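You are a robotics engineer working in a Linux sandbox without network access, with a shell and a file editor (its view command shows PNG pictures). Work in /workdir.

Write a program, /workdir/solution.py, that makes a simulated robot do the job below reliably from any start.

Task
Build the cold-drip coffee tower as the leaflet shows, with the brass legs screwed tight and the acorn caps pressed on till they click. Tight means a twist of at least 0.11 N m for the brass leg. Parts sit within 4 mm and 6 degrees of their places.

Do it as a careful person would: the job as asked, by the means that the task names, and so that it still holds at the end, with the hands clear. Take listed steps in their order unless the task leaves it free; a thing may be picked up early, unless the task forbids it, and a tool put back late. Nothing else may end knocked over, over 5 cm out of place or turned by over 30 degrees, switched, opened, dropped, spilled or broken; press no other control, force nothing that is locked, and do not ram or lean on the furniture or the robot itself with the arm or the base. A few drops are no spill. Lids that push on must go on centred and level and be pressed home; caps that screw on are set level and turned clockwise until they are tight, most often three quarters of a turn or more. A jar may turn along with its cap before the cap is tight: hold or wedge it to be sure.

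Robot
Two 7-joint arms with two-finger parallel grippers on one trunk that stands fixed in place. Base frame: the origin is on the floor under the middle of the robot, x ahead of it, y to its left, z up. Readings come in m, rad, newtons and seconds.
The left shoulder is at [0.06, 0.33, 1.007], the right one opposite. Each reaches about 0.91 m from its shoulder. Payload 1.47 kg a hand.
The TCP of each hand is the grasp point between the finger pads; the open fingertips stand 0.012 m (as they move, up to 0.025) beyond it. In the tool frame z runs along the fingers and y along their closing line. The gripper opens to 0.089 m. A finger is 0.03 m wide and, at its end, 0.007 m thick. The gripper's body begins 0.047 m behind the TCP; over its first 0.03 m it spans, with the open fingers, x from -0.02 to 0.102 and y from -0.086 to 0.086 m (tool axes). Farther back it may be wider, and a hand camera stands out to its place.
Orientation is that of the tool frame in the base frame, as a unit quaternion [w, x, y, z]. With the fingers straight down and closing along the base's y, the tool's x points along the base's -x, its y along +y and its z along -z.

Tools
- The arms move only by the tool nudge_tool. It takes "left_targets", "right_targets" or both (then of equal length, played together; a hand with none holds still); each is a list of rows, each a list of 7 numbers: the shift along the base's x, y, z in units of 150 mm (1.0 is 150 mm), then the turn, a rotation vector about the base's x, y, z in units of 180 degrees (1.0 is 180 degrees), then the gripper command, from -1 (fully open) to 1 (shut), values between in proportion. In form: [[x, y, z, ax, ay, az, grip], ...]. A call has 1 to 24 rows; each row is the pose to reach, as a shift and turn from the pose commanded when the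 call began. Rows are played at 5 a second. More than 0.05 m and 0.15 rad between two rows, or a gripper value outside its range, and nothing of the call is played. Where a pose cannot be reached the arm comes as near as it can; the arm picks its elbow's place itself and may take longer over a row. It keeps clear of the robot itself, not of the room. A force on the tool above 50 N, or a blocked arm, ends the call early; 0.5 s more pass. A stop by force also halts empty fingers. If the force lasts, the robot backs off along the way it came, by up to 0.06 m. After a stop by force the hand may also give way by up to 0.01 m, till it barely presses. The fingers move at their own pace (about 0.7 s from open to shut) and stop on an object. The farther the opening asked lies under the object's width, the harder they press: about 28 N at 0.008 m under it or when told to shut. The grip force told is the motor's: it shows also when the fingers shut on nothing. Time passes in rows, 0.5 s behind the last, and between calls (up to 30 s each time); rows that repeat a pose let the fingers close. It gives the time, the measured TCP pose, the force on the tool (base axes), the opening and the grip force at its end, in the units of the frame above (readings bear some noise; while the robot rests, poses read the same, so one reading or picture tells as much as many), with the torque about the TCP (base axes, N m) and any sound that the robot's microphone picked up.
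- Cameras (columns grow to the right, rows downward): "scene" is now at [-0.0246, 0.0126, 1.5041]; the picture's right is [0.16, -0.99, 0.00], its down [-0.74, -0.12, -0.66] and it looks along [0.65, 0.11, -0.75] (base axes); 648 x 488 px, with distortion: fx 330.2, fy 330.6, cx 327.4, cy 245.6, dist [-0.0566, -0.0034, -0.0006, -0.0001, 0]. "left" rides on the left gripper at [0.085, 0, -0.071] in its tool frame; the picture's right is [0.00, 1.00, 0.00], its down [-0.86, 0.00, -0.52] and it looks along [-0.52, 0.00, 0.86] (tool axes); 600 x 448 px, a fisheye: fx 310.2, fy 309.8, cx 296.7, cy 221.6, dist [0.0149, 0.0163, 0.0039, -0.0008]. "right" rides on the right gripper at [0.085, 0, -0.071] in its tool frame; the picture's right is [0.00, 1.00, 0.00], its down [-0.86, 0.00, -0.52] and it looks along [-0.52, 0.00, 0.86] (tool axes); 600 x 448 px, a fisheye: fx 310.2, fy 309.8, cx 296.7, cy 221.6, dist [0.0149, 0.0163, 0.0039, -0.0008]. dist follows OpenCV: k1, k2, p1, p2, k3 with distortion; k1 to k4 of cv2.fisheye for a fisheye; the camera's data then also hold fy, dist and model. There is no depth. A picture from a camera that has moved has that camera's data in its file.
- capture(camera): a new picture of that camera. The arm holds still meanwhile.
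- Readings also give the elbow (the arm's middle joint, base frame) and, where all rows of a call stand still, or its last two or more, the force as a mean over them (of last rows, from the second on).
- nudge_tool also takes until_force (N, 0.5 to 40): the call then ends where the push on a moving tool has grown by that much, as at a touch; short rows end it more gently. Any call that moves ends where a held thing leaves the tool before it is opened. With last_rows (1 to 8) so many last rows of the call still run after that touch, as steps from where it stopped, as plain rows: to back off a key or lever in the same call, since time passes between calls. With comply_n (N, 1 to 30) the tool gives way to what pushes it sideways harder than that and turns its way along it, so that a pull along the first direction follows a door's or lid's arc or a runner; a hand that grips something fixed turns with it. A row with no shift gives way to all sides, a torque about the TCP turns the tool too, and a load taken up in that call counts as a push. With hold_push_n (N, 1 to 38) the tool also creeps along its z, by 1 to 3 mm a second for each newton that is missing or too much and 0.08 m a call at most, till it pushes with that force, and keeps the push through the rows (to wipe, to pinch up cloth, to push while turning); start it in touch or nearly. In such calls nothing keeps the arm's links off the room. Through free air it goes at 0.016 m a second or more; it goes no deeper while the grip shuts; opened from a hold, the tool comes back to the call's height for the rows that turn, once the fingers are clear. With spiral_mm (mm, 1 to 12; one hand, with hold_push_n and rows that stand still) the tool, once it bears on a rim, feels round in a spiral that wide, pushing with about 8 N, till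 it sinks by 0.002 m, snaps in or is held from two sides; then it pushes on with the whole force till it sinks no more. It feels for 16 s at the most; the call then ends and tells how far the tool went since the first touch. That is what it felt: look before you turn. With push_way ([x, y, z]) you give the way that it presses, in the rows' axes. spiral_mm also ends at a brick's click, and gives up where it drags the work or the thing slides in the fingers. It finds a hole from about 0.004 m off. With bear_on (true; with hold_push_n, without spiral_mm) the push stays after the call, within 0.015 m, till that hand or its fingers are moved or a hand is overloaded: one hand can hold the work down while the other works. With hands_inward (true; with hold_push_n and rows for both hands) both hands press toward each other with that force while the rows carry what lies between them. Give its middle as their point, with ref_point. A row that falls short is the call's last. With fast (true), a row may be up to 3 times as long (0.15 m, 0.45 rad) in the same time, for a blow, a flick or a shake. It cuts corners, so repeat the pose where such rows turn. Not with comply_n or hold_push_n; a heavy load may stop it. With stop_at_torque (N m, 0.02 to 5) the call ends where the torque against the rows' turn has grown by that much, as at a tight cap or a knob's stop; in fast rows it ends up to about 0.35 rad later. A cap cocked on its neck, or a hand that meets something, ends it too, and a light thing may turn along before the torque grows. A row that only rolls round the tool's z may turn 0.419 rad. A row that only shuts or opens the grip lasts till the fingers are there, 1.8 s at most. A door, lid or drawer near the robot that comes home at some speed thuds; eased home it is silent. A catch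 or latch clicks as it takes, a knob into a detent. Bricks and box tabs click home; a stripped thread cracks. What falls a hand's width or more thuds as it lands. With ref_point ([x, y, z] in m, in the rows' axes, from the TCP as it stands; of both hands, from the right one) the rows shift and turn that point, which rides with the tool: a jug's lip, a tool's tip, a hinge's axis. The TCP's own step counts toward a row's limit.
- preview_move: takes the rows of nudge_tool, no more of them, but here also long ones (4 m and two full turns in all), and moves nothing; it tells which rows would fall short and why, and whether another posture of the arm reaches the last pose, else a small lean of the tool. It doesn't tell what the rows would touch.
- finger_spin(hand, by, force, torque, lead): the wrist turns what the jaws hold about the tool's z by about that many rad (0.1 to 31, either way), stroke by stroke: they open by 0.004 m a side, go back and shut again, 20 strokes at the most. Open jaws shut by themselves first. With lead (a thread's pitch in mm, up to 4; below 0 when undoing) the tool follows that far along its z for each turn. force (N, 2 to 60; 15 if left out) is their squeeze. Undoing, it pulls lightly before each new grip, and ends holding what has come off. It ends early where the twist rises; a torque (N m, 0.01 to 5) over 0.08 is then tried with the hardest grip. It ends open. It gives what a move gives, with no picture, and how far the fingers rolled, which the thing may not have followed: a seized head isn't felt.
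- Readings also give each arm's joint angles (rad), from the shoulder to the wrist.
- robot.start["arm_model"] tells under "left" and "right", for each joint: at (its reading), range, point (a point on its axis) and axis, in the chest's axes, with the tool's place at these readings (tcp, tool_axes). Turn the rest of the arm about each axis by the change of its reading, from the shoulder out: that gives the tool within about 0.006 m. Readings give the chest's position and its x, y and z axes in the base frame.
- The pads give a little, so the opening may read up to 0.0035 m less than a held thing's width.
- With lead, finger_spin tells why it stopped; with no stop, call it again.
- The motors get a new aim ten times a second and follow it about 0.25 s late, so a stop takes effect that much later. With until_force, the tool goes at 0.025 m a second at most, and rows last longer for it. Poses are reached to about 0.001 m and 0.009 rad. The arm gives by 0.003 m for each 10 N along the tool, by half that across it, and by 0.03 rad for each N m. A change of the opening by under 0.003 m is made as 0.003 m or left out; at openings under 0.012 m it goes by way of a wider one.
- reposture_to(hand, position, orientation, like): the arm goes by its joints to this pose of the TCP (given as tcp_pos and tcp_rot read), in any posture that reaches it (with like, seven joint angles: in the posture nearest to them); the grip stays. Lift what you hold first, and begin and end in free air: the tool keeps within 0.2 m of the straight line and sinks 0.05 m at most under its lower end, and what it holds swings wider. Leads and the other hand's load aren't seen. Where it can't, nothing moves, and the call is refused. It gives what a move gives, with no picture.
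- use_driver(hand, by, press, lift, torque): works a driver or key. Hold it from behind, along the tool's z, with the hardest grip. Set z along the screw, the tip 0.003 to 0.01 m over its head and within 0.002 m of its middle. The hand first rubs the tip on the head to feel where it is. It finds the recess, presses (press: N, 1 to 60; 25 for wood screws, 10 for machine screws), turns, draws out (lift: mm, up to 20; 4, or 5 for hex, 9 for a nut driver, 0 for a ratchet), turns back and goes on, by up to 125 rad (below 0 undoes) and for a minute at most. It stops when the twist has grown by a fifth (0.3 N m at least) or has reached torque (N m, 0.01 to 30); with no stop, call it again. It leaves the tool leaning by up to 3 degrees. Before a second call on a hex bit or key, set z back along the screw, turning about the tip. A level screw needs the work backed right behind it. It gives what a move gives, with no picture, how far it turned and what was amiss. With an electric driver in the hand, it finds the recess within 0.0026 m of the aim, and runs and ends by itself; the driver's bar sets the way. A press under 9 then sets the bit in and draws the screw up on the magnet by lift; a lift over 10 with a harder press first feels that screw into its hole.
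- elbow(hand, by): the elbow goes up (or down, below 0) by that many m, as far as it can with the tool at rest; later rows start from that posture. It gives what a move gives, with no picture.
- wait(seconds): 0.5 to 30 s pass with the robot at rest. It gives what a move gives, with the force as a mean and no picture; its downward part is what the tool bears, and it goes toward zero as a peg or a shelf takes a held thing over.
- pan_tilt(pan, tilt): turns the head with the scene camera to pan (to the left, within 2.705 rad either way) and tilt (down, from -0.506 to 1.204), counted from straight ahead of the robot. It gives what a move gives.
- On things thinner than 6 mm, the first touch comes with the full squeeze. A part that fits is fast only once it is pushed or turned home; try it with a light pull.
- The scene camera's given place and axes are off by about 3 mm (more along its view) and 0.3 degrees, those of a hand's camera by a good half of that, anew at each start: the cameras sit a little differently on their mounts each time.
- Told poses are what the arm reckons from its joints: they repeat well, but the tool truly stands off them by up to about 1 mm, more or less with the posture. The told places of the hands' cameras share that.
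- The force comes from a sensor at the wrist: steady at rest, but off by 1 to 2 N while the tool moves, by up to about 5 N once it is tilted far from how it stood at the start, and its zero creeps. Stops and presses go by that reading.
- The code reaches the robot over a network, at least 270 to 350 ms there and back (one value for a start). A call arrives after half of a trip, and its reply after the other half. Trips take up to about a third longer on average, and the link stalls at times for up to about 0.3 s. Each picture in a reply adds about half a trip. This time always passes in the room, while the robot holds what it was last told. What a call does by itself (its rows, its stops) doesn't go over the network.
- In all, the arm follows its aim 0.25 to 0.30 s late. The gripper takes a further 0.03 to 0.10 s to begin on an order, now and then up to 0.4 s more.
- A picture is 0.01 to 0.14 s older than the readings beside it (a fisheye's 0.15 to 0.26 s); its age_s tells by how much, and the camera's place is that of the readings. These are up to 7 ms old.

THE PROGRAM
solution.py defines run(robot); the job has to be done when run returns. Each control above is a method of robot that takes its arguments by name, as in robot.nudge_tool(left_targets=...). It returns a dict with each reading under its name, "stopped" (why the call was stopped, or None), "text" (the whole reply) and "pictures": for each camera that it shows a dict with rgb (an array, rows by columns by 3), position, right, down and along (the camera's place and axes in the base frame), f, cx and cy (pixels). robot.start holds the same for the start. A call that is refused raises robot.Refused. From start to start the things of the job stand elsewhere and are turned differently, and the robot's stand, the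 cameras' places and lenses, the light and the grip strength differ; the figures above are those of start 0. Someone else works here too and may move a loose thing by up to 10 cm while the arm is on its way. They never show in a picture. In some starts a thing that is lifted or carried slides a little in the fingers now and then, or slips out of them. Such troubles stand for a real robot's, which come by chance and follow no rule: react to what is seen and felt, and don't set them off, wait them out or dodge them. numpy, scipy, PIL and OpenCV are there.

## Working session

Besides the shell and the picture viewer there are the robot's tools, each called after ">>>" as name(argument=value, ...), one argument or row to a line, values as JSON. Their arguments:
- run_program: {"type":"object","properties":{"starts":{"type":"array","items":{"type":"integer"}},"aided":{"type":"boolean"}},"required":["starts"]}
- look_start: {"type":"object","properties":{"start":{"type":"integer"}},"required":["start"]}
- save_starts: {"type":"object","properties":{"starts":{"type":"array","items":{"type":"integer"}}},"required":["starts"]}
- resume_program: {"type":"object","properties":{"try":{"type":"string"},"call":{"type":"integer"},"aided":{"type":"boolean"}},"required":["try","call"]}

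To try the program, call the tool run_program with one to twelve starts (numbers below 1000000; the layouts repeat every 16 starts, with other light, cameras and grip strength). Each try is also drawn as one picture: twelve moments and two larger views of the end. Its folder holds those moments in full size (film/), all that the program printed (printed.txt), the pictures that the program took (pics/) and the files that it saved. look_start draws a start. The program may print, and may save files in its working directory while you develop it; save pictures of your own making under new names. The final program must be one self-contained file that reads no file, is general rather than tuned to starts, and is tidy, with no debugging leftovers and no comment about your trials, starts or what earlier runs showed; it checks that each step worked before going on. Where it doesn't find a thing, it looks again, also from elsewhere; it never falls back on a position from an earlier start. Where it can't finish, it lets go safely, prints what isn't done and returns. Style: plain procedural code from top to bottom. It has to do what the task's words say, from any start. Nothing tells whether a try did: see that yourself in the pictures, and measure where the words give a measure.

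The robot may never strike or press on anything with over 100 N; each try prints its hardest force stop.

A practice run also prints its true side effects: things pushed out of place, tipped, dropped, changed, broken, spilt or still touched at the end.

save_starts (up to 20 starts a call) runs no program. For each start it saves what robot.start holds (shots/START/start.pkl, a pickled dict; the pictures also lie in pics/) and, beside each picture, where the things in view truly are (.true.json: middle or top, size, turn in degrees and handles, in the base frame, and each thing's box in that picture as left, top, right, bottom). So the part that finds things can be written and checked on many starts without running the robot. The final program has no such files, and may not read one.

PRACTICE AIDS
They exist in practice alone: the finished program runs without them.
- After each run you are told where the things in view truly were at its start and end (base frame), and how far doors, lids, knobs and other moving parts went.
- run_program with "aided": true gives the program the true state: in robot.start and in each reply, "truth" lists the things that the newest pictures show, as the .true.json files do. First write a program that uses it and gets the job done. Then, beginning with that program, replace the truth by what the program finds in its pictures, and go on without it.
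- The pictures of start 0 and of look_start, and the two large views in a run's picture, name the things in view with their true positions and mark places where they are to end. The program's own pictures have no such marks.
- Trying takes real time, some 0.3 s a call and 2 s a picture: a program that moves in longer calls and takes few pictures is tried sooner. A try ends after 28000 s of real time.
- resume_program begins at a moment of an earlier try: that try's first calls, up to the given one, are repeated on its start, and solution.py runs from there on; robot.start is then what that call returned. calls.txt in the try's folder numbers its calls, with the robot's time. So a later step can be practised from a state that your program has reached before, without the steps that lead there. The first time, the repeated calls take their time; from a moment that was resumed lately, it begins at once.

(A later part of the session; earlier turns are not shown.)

```bash
cd /workdir && sed -n 900,1330p solution.py
```

```text
def look_from(arm, world, xy, z):
    """A view from over a spot, by the other hand if the spot is too far for this one."""
    other = arm['other']
    if apart(xy, arm['shoulder']) < max(0.75, apart(xy, other['shoulder'])):
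        return look_at(arm, world, xy, z)
    park(arm, world)
    view = look_at(other, world, xy, z)
    park(other, world)
    return view


def middle_of(part, place):
    return on_axis(place, part['height'] / 2)


def taken(world, place, thing):
    """Whether the base, another loose thing or a like one stands at a place."""
    others = [other for other in world['things']
              if other['part'] is BASE or other['part'] is thing['part'] or not other['built']]
    return any(aside(place[None], solid_of(other))[0] < 0 and abs(other['place'][2] - place[2]) < 0.015
               for other in others if other is not thing)


def could_lie(world, place, thing):
    """Whether a fallen thing at a place would rest on the table or the tower, and not in a socket or a part."""
    part, middle = thing['part'], middle_of(thing['part'], place)
    low = hull_points(part, place)[:, 2].min()
    on_tower = any(aside(middle[None], deck)[0] < 0.005 and -0.045 < low - deck[3] < 0.03 for deck in decks(world))
    others = [solid_of(other) for other in world['things'] if other is not thing and not is_askew(other['place'])]
    inside = any(aside(middle[None], other)[0] < 0 and other[0][2] < middle[2] < other[3] + (
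        0.004 if other[2] else -0.002) for other in others + [solid for solid in world['fixtures'] if solid[2]])
    above_table = min(place[2], on_axis(place, part['height'])[2]) > TABLE - 0.005
    return above_table and (low < TRAY + 0.05 or on_tower) and not inside


def screened(world, views, thing, level):
    """The views in which to seek a thing on a level: without the tower's shelves above that, which hide it,
    and without the other legs and posts, which could be taken for it."""
    for other in world['things']:
        part, place = other['part'], other['place']
        if other is not thing and (part is LEG or part is POST):
            hull = hull_points({**part, 'radius': 0.011}, place)
        elif other['built'] and 'deck' in part and place[2] > level + 0.02:
            hull = hull_points({**part, 'half': np.add(part['half'], 0.002)}, place)
        else:
            continue
        views = [masked(view, hull) if apart(view['position'], place) < 0.35 else view for view in views]
    return views


def look_closer(arm, world, thing, place, score):
    """Searches the spot where a thing seems to have fallen from near by; a list of its place and match."""
    part, middle, tower = thing['part'], middle_of(thing['part'], place), decks(world)[0][0]
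    away = np.arctan2(*(middle[:2] - tower[:2])[::-1])
    beside = 0.06 < apart(middle, tower) < 0.2
    stands = [turned((0.03, y), away) if beside else (0, y) for y in (0.055, -0.055)]
    views = [look_from(arm, world, middle[:2] + stand - [0.06, 0], middle[2] + 0.14) for stand in stands]
    views = screened(world, views, thing, middle[2])
    found = find_askew(views, part, np.array([*middle[:2], hull_points(part, place)[:, 2].min() - 0.005]), 0.035)
    found.append(track_askew(views, part, place))
    return [(other, max(near, score) if near > FAIR_MATCH and apart(middle_of(part, other), middle) < 0.006 else near)
            for other, near in best_first(item for item in found if could_lie(world, item[0], thing))[:1]]


def fallen_places(world, views, thing, around, radius):
    """The likeliest spots, on the table or the tower, where the views show a thing askew; best first."""
    part, spots = thing['part'], []
    areas = [(np.array([*around[:2], TRAY]), radius)]
    areas += [(np.array([*deck[0][:2], deck[3]]), 0.09) for deck in decks(world)[1:] if apart(deck[0], around) < 0.15]
    for place, score in best_first(item for middle, reach in areas for item in
                                   find_askew(screened(world, views, thing, middle[2]), part, middle, reach)):
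        if could_lie(world, place, thing) and all(
                apart(middle_of(part, place), middle_of(part, other)) > 0.03 for other, _ in spots):
            spots.append((place, score))
    return spots[:3]


def hunt(arm, world, thing):
    """Looks for a loose thing, standing or fallen, from more and more sides until it is found."""
    part, around = thing['part'], thing['place']
    if is_askew(around):
        around = np.array([*middle_of(part, around)[:2], TRAY, 0])
    height = max(1.0, around[2] + 0.17)
    floors = {TRAY, TABLE, *(deck[3] for deck in decks(world) if apart(deck[0], around) < 0.15)}
    perches = {around[2], part['level']} - floors
    views, dismissed = [look_from(arm, world, around[:2] - [0.03, 0], height)], []
    for x, y, radius in ((-0.09, 0.08, 0.125), (-0.09, -0.08, 0.2), (0.04, 0, 0.2), (0.04, -0.1 * arm['side'], 0.3)):
        views = views[-2:] + [look_from(arm, world, around[:2] + [x, y], height)]
        found = best_first(item for level in floors | perches
                           for item in find(screened(world, views, thing, level), part,
                                            np.array([*around[:2], level, 0]), radius, 5)
                           if (level in perches or has_footing(world, item[0])) and not taken(world, item[0], thing))
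        standing = found[0][1] if found else 0
        doubtful = standing < SURE_MATCH and part is not BASE
        for place, score in fallen_places(world, views, thing, around, radius) if doubtful else ():
            if score > max(GOOD_MATCH, standing + 0.03) and all(apart(place, other) > 0.01 for other in dismissed):
                found = best_first(found + look_closer(arm, world, thing, place, score))
                dismissed.append(place)
                if found and is_askew(found[0][0]) and found[0][1] > GOOD_MATCH + 0.06:
                    break
        if found and found[0][1] > GOOD_MATCH + 0.06:
            thing.update(place=found[0][0], hunted=True)
            return
    raise Unfinished(f"the {part['name']} cannot be found")


def choose_grip(arm, width, opening):
    """Books the width at which a part is to be held; the jaws open for it with the next move."""
    arm.update(width=width, wide=opening, opening=opening)


def gripping(arm):
    return abs(arm['gap'] - arm['width']) < 0.005


def grasp(arm, world, thing, pose):
    """Shuts the jaws on a thing in a planned pose; False if the thing is not where it was."""
    part = thing['part']
    offset, turn = attitude(thing['place']).inv().apply(pose[:3] - thing['place'][:3]), pose[3] - thing['place'][3]

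    def sighted(views):
        if is_askew(thing['place']):
            place, score = track_askew(views, part, thing['place'], doubt=0.3)
        else:
            place, _ = track(views, part, thing['place'])
            score = match(views[-1:], part['model'], place)[0]
        if score < (WEAK_MATCH if thing.get('hunted') else GOOD_MATCH):
            return False
        thing['place'] = place
        pose[:4] = *(place[:3] + attitude(place).apply(offset)), place[3] + turn
        return True

    pose = pose.copy()
    hover = solid_of(thing)[3] + 0.02 + tip_depth(arm['width'], pose[4]) - pose[2]
    go(arm, world, pose + [0, 0, hover, 0, 0])
    views = [look(arm)]
    thing['tried'].append(pose)
    if not sighted(views):
        return False
    settle(arm, np.array([*pose[:2], arm['goal'][2], pose[3], arm['tilt']]))
    touched = feel(arm, pose, force=3, step=0.005)
    height = arm['position'][2] + 0.001 if touched else pose[2]
    if height < pose[2] + 0.004:
        travel(arm, [np.array([*pose[:2], height, *pose[3:]])], rest=1)
        if sighted(views + [look(arm)]):
            settle(arm, np.array([*pose[:2], height, *pose[3:]]))
            jaws(arm, 0.0)
            if gripping(arm):
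                thing['tried'].clear()
                return True
            jaws(arm, arm['wide'])
    travel(arm, [leaning(arm, shifted(arm, z=hover))], step=0.01)
    return False


def hand_heading(arm):
    y = arm['rotation'].as_matrix()[:, 1]
    return arm['heading'] + wrap(np.arctan2(y[0], -y[1]) - arm['heading'])


def held_place(arm, hold):
    """The place of a thing in the hand. A hold is its [x, y, z, yaw] counted from the TCP and the
    heading, and then the hand's tilt at which it is upright."""
    heading = hand_heading(arm)
    return np.array([*(arm['position'][:2] + turned(hold, heading)), arm['position'][2] + hold[2], heading + hold[3]])


def note_hold(arm, thing, hold):
    """Books a thing as held; its load is given room to sag."""
    hull, to_tool = hull_points(thing['part'], hold[:4]), aim(0, hold[4]).inv()
    arm.update(held=thing, hold=hold, hull=to_tool.apply(hull), load=to_tool.apply([*hull, *(hull - 0.02 * UP)]))


def drop_hold(arm):
    arm.update(held=None, load=np.zeros((0, 3)))


def seen_hold(arm):
    """Looks how the held thing sits in the fingers, in case it has slid."""
    part, view = arm['held']['part'], look(arm)
    model, turn = part.get('held', part['model']), 0.01 * ('half' in part)

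    def scene(hold):
        level = aim(hand_heading(arm), hold[4]) * arm['rotation'].inv()
        position = arm['position'] + level.apply(view['position'] - arm['position'])
        return [({**view, 'position': position, 'axes': level.apply(view['axes'])}, model, held_place(arm, hold))]

    def merit(hold):
        (levelled, _, place), = scene(hold)
        return match([levelled], model, place)[0]

    def pixel(hold):
        return outline(*scene(hold)[0])[0][0].mean(0)

    kept = fit_edges(scene, arm['hold'], (0.0005, 0.0007, 0.0005, turn, 0.003))
    ahead, up = np.meshgrid(np.arange(-0.008, 0.008, 0.0007),
                            np.arange(0.003, max(-0.035, part['tip'] - part['height']), -0.0007))
    holds = kept + np.outer(ahead, [1, 0, 0, 0, 0]) + np.outer(up, [0, 0, 1, 0, 0])
    scores = match([scene(kept)[0][0]], model, [held_place(arm, hold) for hold in holds], blur=1.0)
    slid = holds[np.argmax(scores - 25 * abs(ahead.ravel()) - 3 * abs(up.ravel()))]
    slid = fit_edges(scene, slid, (0.001, 0.0007, 0.001, turn, 0.015))
    clearly_better = merit(slid) > max(GOOD_MATCH, merit(kept) + min(0.5 * merit(kept), 0.2))
    has_slid = clearly_better and apart(pixel(slid), pixel(kept)) > 2.5
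    return slid if has_slid else kept


def lift(arm, thing):
    """Draws the gripped thing straight up; one that sinks far in the fingers is set back."""
    start, heading, place = pose_of(arm), hand_heading(arm), thing['place']
    upright = arm['tilt'] + lean_towards(place, heading)
    offset = (aim(0, upright) * aim(heading, arm['tilt']).inv()).apply(place[:3] - arm['position'])
    hold = np.array([*offset, place[3] - heading, upright])
    hold[1] *= 'half' in thing['part']
    note_hold(arm, thing, hold)
    arm['heard'] = ''
    travel(arm, [leaning(arm, shifted(arm, z=0.04))], step=0.008, rest=2)
    watched = not (thing.get('set back') or is_askew(place))
    if not gripping(arm) or (watched and seen_hold(arm)[2] < hold[2] - 0.01):
        if arm['gap'] > 0.003:
            feel(arm, start, step=0.003)
        thing['set back'] = True
        raise Slipped


def seat_place(part, host, corner):
    x, y, _, yaw = host['place']
    return np.array([*(turned((0, 0) if corner is None else CORNERS[corner], yaw) + [x, y]), part['seat'], yaw])


def move_tower(world, old, new):
    """Moves everything built along with one of its parts."""
    old = old.copy()
    turn = wrap(new[3] - old[3], np.pi)
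    for thing in world['things']:
        if thing['built']:
            x, y, z, yaw = thing['place']
            thing['place'] = np.array([*(new[:2] + turned([x, y] - old[:2], turn)), z, yaw + turn])


def laden(world, host):
    """The host's part, its model joined by those of the things that were built after it."""
    built = [thing for thing in world['things'] if thing['built']]
    rank = [thing is host for thing in built].index(True)
    after = [thing for thing in built[rank + 1:] if thing['part'] is not FILTER]
    models = [placed(thing['part']['model'], turned(thing['place'] - host['place'], -host['place'][3]),
                     thing['place'][2] - host['place'][2]) for thing in after]
    whole = {**host['part'], 'model': np.vstack([host['part'].get('fitted', host['part']['model']), *models])}
    for model, thing in zip(models, after):
        if apart(thing['place'], host['place']) < 0.01:
            whole['core'] = model
    return whole


def sight_tower(world, view, host):
    """Corrects the tower's place by the part that is to carry the next one; False if it is not seen."""
    part = laden(world, host)
    place, score = track([view], part, host['place'])
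    if score < GOOD_MATCH:
        other, better = find([view], part, host['place'], 0.11)[0]
        if better > score + 0.05:
            place, score = (other if 'half' in part else np.append(other[:3], place[3])), better
    if score >= FAIR_MATCH:
        move_tower(world, host['place'], place)
    return score >= FAIR_MATCH


def sight_seat(arm, world, part, host, corner, pose):
    """Measures a seat from close by, with the hand turned as it will be when it sets the part."""
    def view_from(xy, z):
        go(arm, world, [*xy, z, *pose[3:]])
        view = look(arm)
        return masked(view, arm['position'] + arm['rotation'].apply(arm['load'])) if arm['held'] else view

    top = host['place'][2] + host['part']['height']
    for turn, rise in ((0.0, 0.1), (0.8, 0.13), (-0.8, 0.16)):
        view = view_from(host['place'][:2] - 0.065 * direction(pose[3] + turn), top + rise)
        if sight_tower(world, view, host):
            break
    else:
        raise Unfinished(f"the seat of the {part['name']} cannot be seen")
    seat = seat_place(part, host, corner)
    if 'half' in part:
        pins = at_corners(pin_top(part['depth']))
        seat, _ = refine([view], pins, seat, (0.0005, 0.0005, 0, 0.005), reaches=(3, 2, 1.5))
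    elif part is POST or part is CAP:
        view = view_from(seat[:2] - 0.025 * direction(pose[3]), top + 0.06)
        pin_foot = np.array([*seat[:2], host['place'][2], 0])
        pin_foot, _ = refine([view], pin_top(host['part']['depth']), pin_foot, (0.001, 0.001, 0, 0), reaches=(5, 3, 2))
        seat[:2] = pin_foot[:2]
    return seat


def seating_pose(arm, seat, heading):
    """The pose, turned about to the heading, that puts the held thing upright on its seat."""
    hold = arm['hold']
    if 'half' in arm['held']['part']:
        heading += wrap(seat[3] - hold[3] - heading, np.pi)
    return np.array([*(seat[:2] - turned(hold, heading)), seat[2] - hold[2], heading, hold[4]])


def set_down(arm, world, seat, heading):
    """Lowers the held thing onto its seat, feeling for the opening if need be; True if it went home."""
    thing = arm['held']
    part = thing['part']
    above = np.array([0, 0, part['depth'] + 0.012, 0, 0])
    go(arm, world, seating_pose(arm, seat, heading) + above)
    if not gripping(arm):
        raise Slipped
    note_hold(arm, thing, seen_hold(arm))
    home = seating_pose(arm, seat, heading)
    bottom = home - [0, 0, part['slack'] + 0.005, 0, 0]

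    def excess():
        return arm['position'][2] - home[2]

    if not feel(arm, home + above, step=0.005):
        travel(arm, [home + above], rest=1)
        if not feel(arm, home + above / 2, step=0.004) and not feel(arm, bottom):
            return False
    if excess() > part['slack']:
        feel(arm, bottom - [0, 0, 0.008, 0, 0], force=9)
    if excess() > part['slack']:
        follow(arm, [pose_of(arm)], rest=2, hold_push_n=8, spiral_mm=4, push_way=[0, 0, -1])
        feel(arm, shifted(arm, z=bottom[2] - arm['goal'][2]))
    return abs(excess()) <= part['slack']


def let_go(arm):
    jaws(arm, arm['wide'])
    drop_hold(arm)


def tray_poses(arm, world, turns, tilt):
    """Poses in which the held thing rests well inside its own tray or the one on the arm's side."""
    thing, poses = arm['held'], []
    middles = [[*world['trays'][tray].mean(0), TRAY, 0] for tray in {thing['tray'], arm['tray']}]
    for spot in np.vstack([grid_around(middle, 0.2, 0.02) for middle in middles]):
        if beside_trays(world, spot) < -0.02 - thing['part']['radius']:
            for heading in bearing(arm, spot) + np.array(turns):
                hull = aim(heading, tilt).apply(arm['hull'])
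                poses.append(np.array([*(spot[:2] - hull[:, :2].mean(0)), TRAY - hull[:, 2].min(), heading, tilt]))
    return poses


def resting_tilt(part, upright):
    """The tilt nearest to upright at which the hand can set a part down without lying on the tray itself."""
    return float(np.clip(upright, -0.45, 1.27 if part['height'] > 0.07 else 1.15))


def place_at(arm, pose):
    """The place that the held thing has when the hand is at a pose."""
    hold = arm['hold']
    turn = aim(*pose[3:]) * aim(0, hold[4]).inv()
    lean = (hold[4] - pose[4]) * direction(pose[3] + np.pi / 2)
    return np.array([*(pose[:3] + turn.apply(hold[:3])), pose[3] + hold[3], *lean])


def resting_poses(arm, world, lying):
    """Poses in which to set the held thing down, best first: a shelf or the tank on its holder, others on a
    free spot. One that stays lying is laid so that the next grip can stand it up."""
    thing, upright = arm['held'], arm['hold'][4]
    part, stock = thing['part'], thing['stock']
    if lying:
        lean = np.sign(upright) * part.get('leans', (np.pi / 2,))[0]
        poses = tray_poses(arm, world, (0, 1.0, -1.0, 1.8, -1.8), upright - lean)
    elif 'half' in part or (part is TANK and abs(upright) < 1.4):
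        poses = [seating_pose(arm, stock, bearing(arm, stock) + turn) for turn in (0, 0.5, -0.5)]
    else:
        poses = tray_poses(arm, world, (0, 0.5, -0.5), resting_tilt(part, upright))
    columns = solids(world, thing)

    def cost(pose):
        hand = hand_points(arm['wide'], (pose[3] - bearing(arm, pose)) * (pose[4] < 0.8))
        return (crowding(arm_points(arm, hand, pose), columns) + 3 * crowding(posed(arm['hull'], pose), columns)
                + 0.02 * apart(pose, stock) + (not in_reach(arm, pose + [0, 0, 0.04, 0, 0])))

    poses.sort(key=cost)
    if lying:
        return sorted(poses[:60], key=lambda pose: cost(pose) + min(
            [way[0] for way in rated_grips(arm, world, thing, place_at(arm, pose)) if way[3]], default=1))
    return poses


def put_aside(arm, world, lying=False):
    """Sets the held thing down by feel and lets go. A spot where it meets something early is given up."""
    thing, refused = arm['held'], []
    for pose in resting_poses(arm, world, lying):
        if any(apart(pose, other) < 0.035 for other in refused):
            continue
        if refused:
            travel(arm, [shifted(arm, z=0.03)], step=0.01)
        if pose[4] > 0.8 and arm['joints'][5] > 0:
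            bend_back(arm, world, pose[4])
        go(arm, world, pose + [0, 0, 0.03, 0, 0])
        if not gripping(arm):
            raise Slipped
        if not feel(arm, pose + [0, 0, 0.012, 0, 0], force=3, step=0.004):
            feel(arm, pose - [0, 0, 0.015, 0, 0], force=3)
        refused.append(pose)
        if arm['position'][2] < pose[2] + 0.01 or len(refused) > 4:
            break
    middle = arm['position'] + arm['rotation'].apply(arm['hull'].mean(0))
    thing.update(place=np.array([*middle[:2], *thing['stock'][2:]]), moved=True)
    let_go(arm)
    if arm['tilt'] > 0.8:
        park(arm, world)


def askew_grips(arm, part, place):
    """Ways to hold a part that has fallen, as (pose, width, whether the hand can then set it upright)."""
    length, across, axis = attitude(place).as_matrix().T
    if 'half' in part:
        reach, rise = (part['half'][1] - part['width'] / 2) * across, 0.002 - abs(across[2]) * part['width'] / 2
        spots = [(place[:3] + side * reach + rise * UP, part['width'], True) for side in (1, -1)]
        headings = np.arctan2(length[1], length[0]) + np.array([0, np.pi])
    elif axis[2] > 0.995:
        spots = [(on_axis(place, part['tip']), part['width'], True)]
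        headings = np.arange(16) * np.pi / 8
    else:
        holds = [(part['waist'], part['width'])] * (part is not LID or bool(axis[2] > 0)) + part.get('lower', [])
        spots = [(on_axis(place, height) - min(0.012, width / 2 - 0.002) * UP, width, height == holds[0][0])
                 for height, width in holds]
        headings = np.arctan2(axis[1], axis[0]) + np.arange(16) * np.pi / 8
    ways = []
    for tip, width, high in spots:
        for heading in bearing(arm, tip) + wrap(headings - bearing(arm, tip)):
            lean, skew = lean_towards(place, heading), abs(axis[:2] @ direction(heading + np.pi / 2))
            if 'half' not in part and skew > (0.12 if high else part.get('skew', 0.12)):
                continue
            for tilt in set(np.clip([-0.3, -0.15, 0.0, 0.25, 0.5, -lean], -part.get('back', 0.45), 0.7)):
                xy = tip[:2] - fingertip(width) * np.sin(tilt) * direction(heading)
```

```bash
cd /workdir && sed -n 1330,1731p solution.py
```

```text
                xy = tip[:2] - fingertip(width) * np.sin(tilt) * direction(heading)
                stands = high and abs(resting_tilt(part, tilt + lean) - tilt - lean) < part['sway']
                if stands or abs(lean) > TOPPLED:
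                    ways.append((np.array([*xy, tip[2] + tip_depth(width, tilt), heading, tilt]), width, stands))
    return ways


def rated_grips(arm, world, thing, place):
    """The ways to hold a fallen thing that are in reach, as (cost, pose, width, whether it can be set upright)."""
    columns, ways = solids(world, thing), []
    for pose, width, stands in askew_grips(arm, thing['part'], place):
        turn, upright = pose[3] - bearing(arm, pose), abs(pose[4] + lean_towards(place, pose[3]))
        if abs(turn) < 2.8 and in_reach(arm, pose + [0, 0, 0.04, 0, 0]):
            cost = crowding(arm_points(arm, hand_points(width + SNUG, turn), pose), columns)
            cost += 0.04 * failures(thing, pose) + 0.002 * abs(turn)
            cost += 0.03 * upright if stands else 0.11 + 0.02 * abs(pose[4])
            ways.append((cost, pose, width, stands))
    return sorted(ways, key=lambda way: way[0])


def needs_other_arm(arm, world, thing):
    """Whether the other arm is clearly better placed to take a thing that has strayed. Shelves and the tank
    have their holders on one side, and only the left hand can screw at all four corners."""
    if any(thing['part'] is part for part in (WIDE, NARROW, TANK, LEG)):
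        return False
    own, other = (min((way[0] for way in rated_grips(one, world, thing, thing['place'])), default=1)
                  for one in (arm, arm['other']))
    return other < own - 0.1


def stand_up(arm, world, thing):
    """Takes a thing that has fallen or is hemmed in, and sets it down upright in the open. One that cannot be
    gripped for that is only laid somewhere handier."""
    ways = rated_grips(arm, world, thing, thing['place'])
    if not ways or ways[0][0] > 0.5:
        raise Unfinished(f"there is no room for the hand at the {thing['part']['name']}")
    _, pose, width, stands = ways[0]
    choose_grip(arm, width, min(FULL_OPENING, width + SNUG))
    if grasp(arm, world, thing, pose):
        lift(arm, thing)
        put_aside(arm, world, lying=not stands)


def seated(arm, world, thing, seat, host, corner):
    """Backs off from a thing that was let go, and looks whether it stands on its seat, which may
    have been pushed along. A tight leg and a cap that has clicked are known to."""
    part = thing['part']
    thing.update(place=seat.copy(), built=part is LEG or thing['clicked'])
    go(arm, world, shifted(arm, z=part['height'] - part['tip'] + 0.02))
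    view = look(arm)
    place, score = track([view], {**part, 'model': part.get('fitted', part['model'])}, seat, radius=0.01)
    if apart(place, seat) >= 0.0038 and sight_tower(world, view, host):
        seat = seat_place(part, host, corner)
    if not thing['built'] and score > FAIR_MATCH and apart(place, seat) < 0.0038:
        thing.update(place=place, built=True)
    if thing['built']:
        world['things'].sort(key=lambda other: other is thing)
    return thing['built']


def carry_home(arm, world, seat, host, corner, pose):
    """Sets the held thing on its seat, at a second go after a new look; the seat, or None if that fails."""
    part = arm['held']['part']
    for second in (False, True):
        if second:
            seat = sight_seat(arm, world, part, host, corner, pose)
        if set_down(arm, world, seat, pose[3]):
            return seat
        travel(arm, [leaning(arm, shifted(arm, z=part['depth'] + 0.02))], step=0.005)
    return None


def fit(arm, world, thing, host, corner=None, fasten=None):
    """Takes a thing to its seat on the host, fastens it there and checks it.
    After each mishap the thing is looked for anew, and the work is taken up from there."""
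    part, seat, first = thing['part'], None, arm
    for attempt in range(12):
        if attempt:
            hunt(arm, world, thing)
            if needs_other_arm(arm, world, thing):
                park(arm, world)
                arm, seat = arm['other'], None
        choose_grip(arm, part['width'], part['opening'])
        try:
            plan = not is_askew(thing['place']) and plan_carry(arm, world, thing, seat_place(part, host, corner))
            if not plan:
                stand_up(arm, world, thing)
                continue
            take, put = plan
            if seat is None:
                seat = sight_seat(arm, world, part, host, corner, put)
            if not grasp(arm, world, thing, take):
                continue
            lift(arm, thing)
            seat = carry_home(arm, world, seat, host, corner, put)
            if seat is None:
                put_aside(arm, world)
                continue
        except Slipped:
            let_go(arm)
            thing.update(place=np.array([*arm['position'][:2], *thing['stock'][2:]]), moved=False)
            seat = None
            continue
        if fasten:
            fasten(arm, world, thing, seat)
        else:
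            let_go(arm)
        thing['clicked'] = part is CAP and 'snap' in arm['heard']
        if seated(arm, world, thing, seat, host, corner):
            if arm is not first:
                park(arm, world)
            return
        seat = None
    raise Unfinished(f"the {part['name']} could not be fitted")


# ------------------------------------------------------------------- steps

def things_of(world, part, built):
    return [thing for thing in world['things'] if thing['part'] is part and thing['built'] == built]


def find_workplace(left, right, world):
    """Clears the head's view, then finds both trays and the base between them."""
    for arm in (left, right):
        park(arm, world)
    robot = left['robot']
    for pan, tilt in ((0.0, 0.8), (0.35, 0.9), (-0.35, 0.9), (0.0, 0.6)):
        robot.pan_tilt(pan=pan, tilt=tilt)
        trays = find_trays(prepare(robot.capture(camera='scene')['pictures']['scene']))
        if len(trays) == 2:
            break
    else:
        raise Unfinished('the trays cannot be found')
    world['trays'] = trays
    world['fixtures'] = [box_solid(corners, TRAY + LEG['height']) for corners in trays]
    base = new_thing(BASE, np.array([*np.mean(trays, (0, 1)), TABLE, 0]))
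    hunt(left, world, base)
    world['things'].append(base)


def working_place(left, right, world, base):
    """A place for the base at the front of the gap between the trays, where both hands reach it."""
    front = np.mean([min(sorted(corners, key=lambda corner: corner[0])[:2], key=lambda corner: side * corner[1])
                     for corners, side in zip(world['trays'], (1, -1))], 0)
    middle = np.array([front[0] + 0.1, front[1], *base['place'][2:]])

    def cost(place):
        stretch = max(apart(place, left['shoulder']) - 0.61, apart(place, right['shoulder']) - 0.65, 0)
        return apart(place, middle) + 5 * stretch + 50 * max(0, 0.025 - beside_trays(world, hull_points(BASE, place)))

    return min((place for place in grid_around(middle, 0.06, 0.005) if place[0] > front[0] + 0.072), key=cost)[:2]


def draw_base_near(left, right, world):
    """Slides the base by its ring to its working place."""
    base, = things_of(world, BASE, True)
    goal = working_place(left, right, world, base)
    for _ in range(6):
        left['opening'] = 0.0
        if not sight_tower(world, look_at(left, world, base['place'], 0.90, tilt=0), base):
            hunt(left, world, base)
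            continue
        if apart(base['place'], goal) < 0.015:
            return
        before, way = base['place'], goal - base['place'][:2]
        along = way / np.linalg.norm(way)
        pose = leaning(left, over(left, before[:2] + 0.015 * along, 0.815))
        go(left, world, pose)
        if feel(left, pose, step=0.005) or not sight_tower(world, look(left), base):
            continue
        if apart(base['place'], before) > 0.005:
            continue
        if feel(left, shifted(left, z=TABLE + 0.019 + tip_depth(0, pose[4]) - pose[2]), force=3):
            follow(left, [shifted(left, *(way + 0.009 * along))], step=0.0025, hold_push_n=6)
            follow(left, [shifted(left, *(-0.005 * along))])
            base['place'] = before + [*way, 0, 0]
        travel(left, [shifted(left, z=0.03)], step=0.01)
    raise Unfinished('the base cannot be drawn near')


def survey(arm, world, wanted):
    """Calibrates a hand's camera on the base and finds the wanted (part, count) things in its tray."""
    base, = things_of(world, BASE, True)
    if things_of(world, wanted[0][0], False):
        return
    arm['opening'] = FULL_OPENING
    reach = min(apart(base['place'], arm['shoulder']), 0.675)
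    xy = arm['shoulder'][:2] + reach * direction(bearing(arm, base['place']))
    views = [look_at(arm, world, xy, z, turn, 0) for turn, z in ((-2.3, 0.95), (-0.8, 0.87), (0.8, 0.95), (2.3, 0.87))]
    if not sight_tower(world, views[2], base):
        raise Unfinished('the base is not where it was left')
    arm['mount'] = fit_mount(views, [(BASE, base['place'])], arm['mount'], (12, 8, 5, 3, 2))
    views = [remounted(view, arm['mount']) for view in views]
    known = [(BASE, track(views, BASE, base['place'])[0])]
    go(arm, world, over(arm, xy, 0.95), rest=0)
    corners, sights = world['trays'][arm['tray']], []
    for stands in (((0.06, 0), (-0.05, 0), (-0.16, 0)), ((-0.15, 0.09), (0, 0.09), (0, -0.09), (-0.15, -0.09))):
        sights += [look_at(arm, world, corners.mean(0) + shift, 1.0) for shift in stands]
        found = [(part, place) for part, count in wanted
                 for place, score in find(sights, part, np.array([*corners.mean(0), part['level'], 0]), 0.22, count)
                 if score > GOOD_MATCH + 0.05]
        if len(found) == sum(count for _, count in wanted):
            break
    else:
        raise Unfinished('not all parts can be found')
    arm['mount'] = fit_mount(views + sights, known + found, arm['mount'], (4, 3, 2, 1.5))
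    sights = [remounted(view, arm['mount']) for view in sights]
    world['things'] += [new_thing(part, track(sights, part, place)[0], arm['tray']) for part, place in found]
    rims = [box_solid(np.array([a, b, b, a]), TRAY + 0.012) for a, b in zip(corners, np.roll(corners, 1, 0))]
    sockets = [(place, np.zeros(2), 0.019, TRAY + 0.03) for part, place in found if part is LEG or part is POST]
    world['fixtures'][arm['tray']] = box_solid(corners, TRAY)
    world['fixtures'] += rims + sockets


def find_left_parts(left, right, world):
    survey(left, world, [(LEG, 4), (WIDE, 1), (NARROW, 1)])
    park(left, world)


def find_right_parts(left, right, world):
    survey(right, world, [(POST, 4), (CAP, 4), (CARAFE, 1), (CUP, 1), (FILTER, 1), (TANK, 1), (LID, 1)])
    park(right, world)


def borne_twist(arm):
    """Grips the leg between the open jaws and turns on a little; the greatest twist that it bears."""
    idle, most = arm['twist'], 0.0
    jaws(arm, 0.0)
    for _ in range(15):
        follow(arm, [shifted(arm, heading=-0.02)], turn=0.01, rest=3)
        most = max(most, arm['twist'] - idle)
        if most > 0.155:
            break
    jaws(arm, arm['wide'])
    return most


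def screw_tight(arm, world, thing, seat):
    """Screws down the leg that the hand has set on its stud."""
    if arm['tilt'] > 0.03:
        let_go(arm)
        thing.update(place=seat.copy(), hunted=True)
        height = seat[2] + LEG['tip'] + tip_depth(LEG['width'], 0)
        if not any(grasp(arm, world, thing, over(arm, thing['place'], height, turn)) for turn in (0, 0.7, -0.7)):
            raise Unfinished('a brass leg cannot be taken for screwing')
    drop_hold(arm)
    rolled = 0.0
    for _ in range(5):
        note(arm, arm['robot'].finger_spin(hand=arm['name'], by=30, force=15, torque=0.17, lead=1.0))
        accept_pose(arm)
        rolled += sum(abs(float(line.split()[2])) for line in arm['text'].splitlines()
                      if line.startswith('fingers rolled:'))
        if 'twist' in arm['text'] and borne_twist(arm) > 0.125 and rolled > 20:
            break
    else:
        raise Unfinished('a brass leg does not tighten')
    seat[2] = TABLE + 0.024
    thing.update(place=seat.copy(), built=True)
    travel(arm, [over(arm, arm['goal'], arm['goal'][2])])


def press_home(arm, world, cap, turn):
    """Pushes a cap straight down with the shut fingertips, ever harder, until it clicks.
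    A hand that has to lean bears on the cap's apex with their low edge, so as not to cock it."""
    arm['opening'] = 0.0
    above, heading = cap['place'][:3] + 0.04 * UP, bearing(arm, cap['place']) + turn
    for tilt in (0, *np.arange(0.25, 0.8, 0.05)):
        pose = np.array([*(above - aim(heading, tilt).apply([-0.0145 * (tilt > 0), 0, fingertip(0)])), heading, tilt])
        if in_reach(arm, pose):
            break
    go(arm, world, pose)
    arm['heard'], idle = '', arm['force']
    if feel(arm, pose - [0, 0, 0.028, 0, 0]):
        for _ in range(16):
            push = arm['force'] - idle
            if 'snap' in arm['heard'] or push[2] > 41:
                break
            if not follow(arm, [shifted(arm, *(0.0005 * push[:2]), -0.0035)], step=0.002, rest=1):
                break
    cap['clicked'] = 'snap' in arm['heard']
    follow(arm, [pose], step=0.01)


def fit_four(arm, world, part, host, fasten=None):
    """Fits four like parts, the farthest first."""
    host, = things_of(world, host, True)
    for corner in sorted(range(4), key=lambda i: -apart(seat_place(part, host, i), arm['shoulder'])):
        if any(apart(thing['place'], seat_place(part, host, corner)) < 0.01 for thing in things_of(world, part, True)):
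            continue
        stock = sorted(things_of(world, part, False), key=lambda thing: apart(thing['place'], arm['shoulder']))
        fit(arm, world, stock[0 if part is LEG else -1], host, corner, fasten)


def fit_one(arm, world, part, host):
    for thing in things_of(world, part, False):
        fit(arm, world, thing, things_of(world, host, True)[0])


def lay_shelf(arm, world, part, host):
    """Fits a shelf, and books the rack that it leaves bare as something to keep clear of."""
    fit_one(arm, world, part, host)
    shelf, = things_of(world, part, True)
    world['fixtures'].append((shelf['stock'], np.array([0.04, 0.055]), 0, part['level']))
    park(arm, world)


def screw_legs(left, right, world):
    fit_four(left, world, LEG, BASE, screw_tight)
    park(left, world)


def set_carafe(left, right, world):
    fit_one(right, world, CARAFE, BASE)
    park(right, world)


def lay_wide_shelf(left, right, world):
    lay_shelf(left, world, WIDE, BASE)


def set_cup(left, right, world):
    fit_one(right, world, CUP, WIDE)


def set_filter(left, right, world):
    fit_one(right, world, FILTER, CUP)


def set_posts(left, right, world):
    fit_four(right, world, POST, WIDE)
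    park(right, world)


def lay_narrow_shelf(left, right, world):
    lay_shelf(left, world, NARROW, WIDE)


def press_caps(left, right, world):
    fit_four(right, world, CAP, NARROW)
    for arm, other in ((right, left), (left, right)):
        for cap in things_of(world, CAP, True):
            nearer = apart(cap['place'], arm['shoulder']) <= apart(cap['place'], other['shoulder'])
            for turn in (0, 0.4, -0.4):
                if nearer and not cap['clicked']:
                    press_home(arm, world, cap, turn)
        park(arm, world)
    if not all(cap['clicked'] for cap in things_of(world, CAP, True)):
        raise Unfinished('an acorn cap does not click')


def set_tank(left, right, world):
    fit_one(right, world, TANK, NARROW)


def set_lid(left, right, world):
    fit_one(right, world, LID, TANK)
    park(right, world)


STEPS = [find_workplace, draw_base_near, find_left_parts, find_right_parts, screw_legs, set_carafe, lay_wide_shelf,
         set_cup, set_filter, set_posts, lay_narrow_shelf, press_caps, set_tank, set_lid]


def clear_hand(arm, world):
    """Puts down what the hand holds, opens it and takes it out of the way, as far as it can."""
    try:
        if arm['held']:
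            put_aside(arm, world)
        elif arm['gap'] > 0.003:
            jaws(arm, min(FULL_OPENING, arm['gap'] + 0.015))
        park(arm, world)
    except (Unfinished, arm['robot'].Refused) as problem:
        print(f"The {arm['name']} hand stays where it is: {problem}.")
        if arm['gap'] < 0.003:
            drop_hold(arm)


def carry_out(step, left, right, world):
    """Does a step, afresh with cleared hands after a hindered move; True if it got done."""
    for _ in range(3):
        try:
            step(left, right, world)
            return True
        except (Unfinished, left['robot'].Refused) as problem:
            print(f'Stopped: {problem}.')
            for arm in sorted((left, right), key=lambda arm: arm['held'] is None):
                clear_hand(arm, world)
            if not isinstance(problem, Hindered) or left['held'] or right['held']:
                break
    return False


def run(robot):
    left, right = new_arm(robot, 'left'), new_arm(robot, 'right')
    left['other'], right['other'] = right, left
    world = {'things': [], 'fixtures': [], 'trays': []}
    for number, step in enumerate(STEPS):
        if not carry_out(step, left, right, world):
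            print('Not done:', ', '.join(rest.__name__.replace('_', ' ') for rest in STEPS[number:]))
            return
    print('The tower is built.')
```

```bash
cd /workdir && cp solution.py /tmp/final_v4.py && rm -rf /tmp/src_v10 && cp -r src /tmp/src_v10
```

```text
(no output)
```

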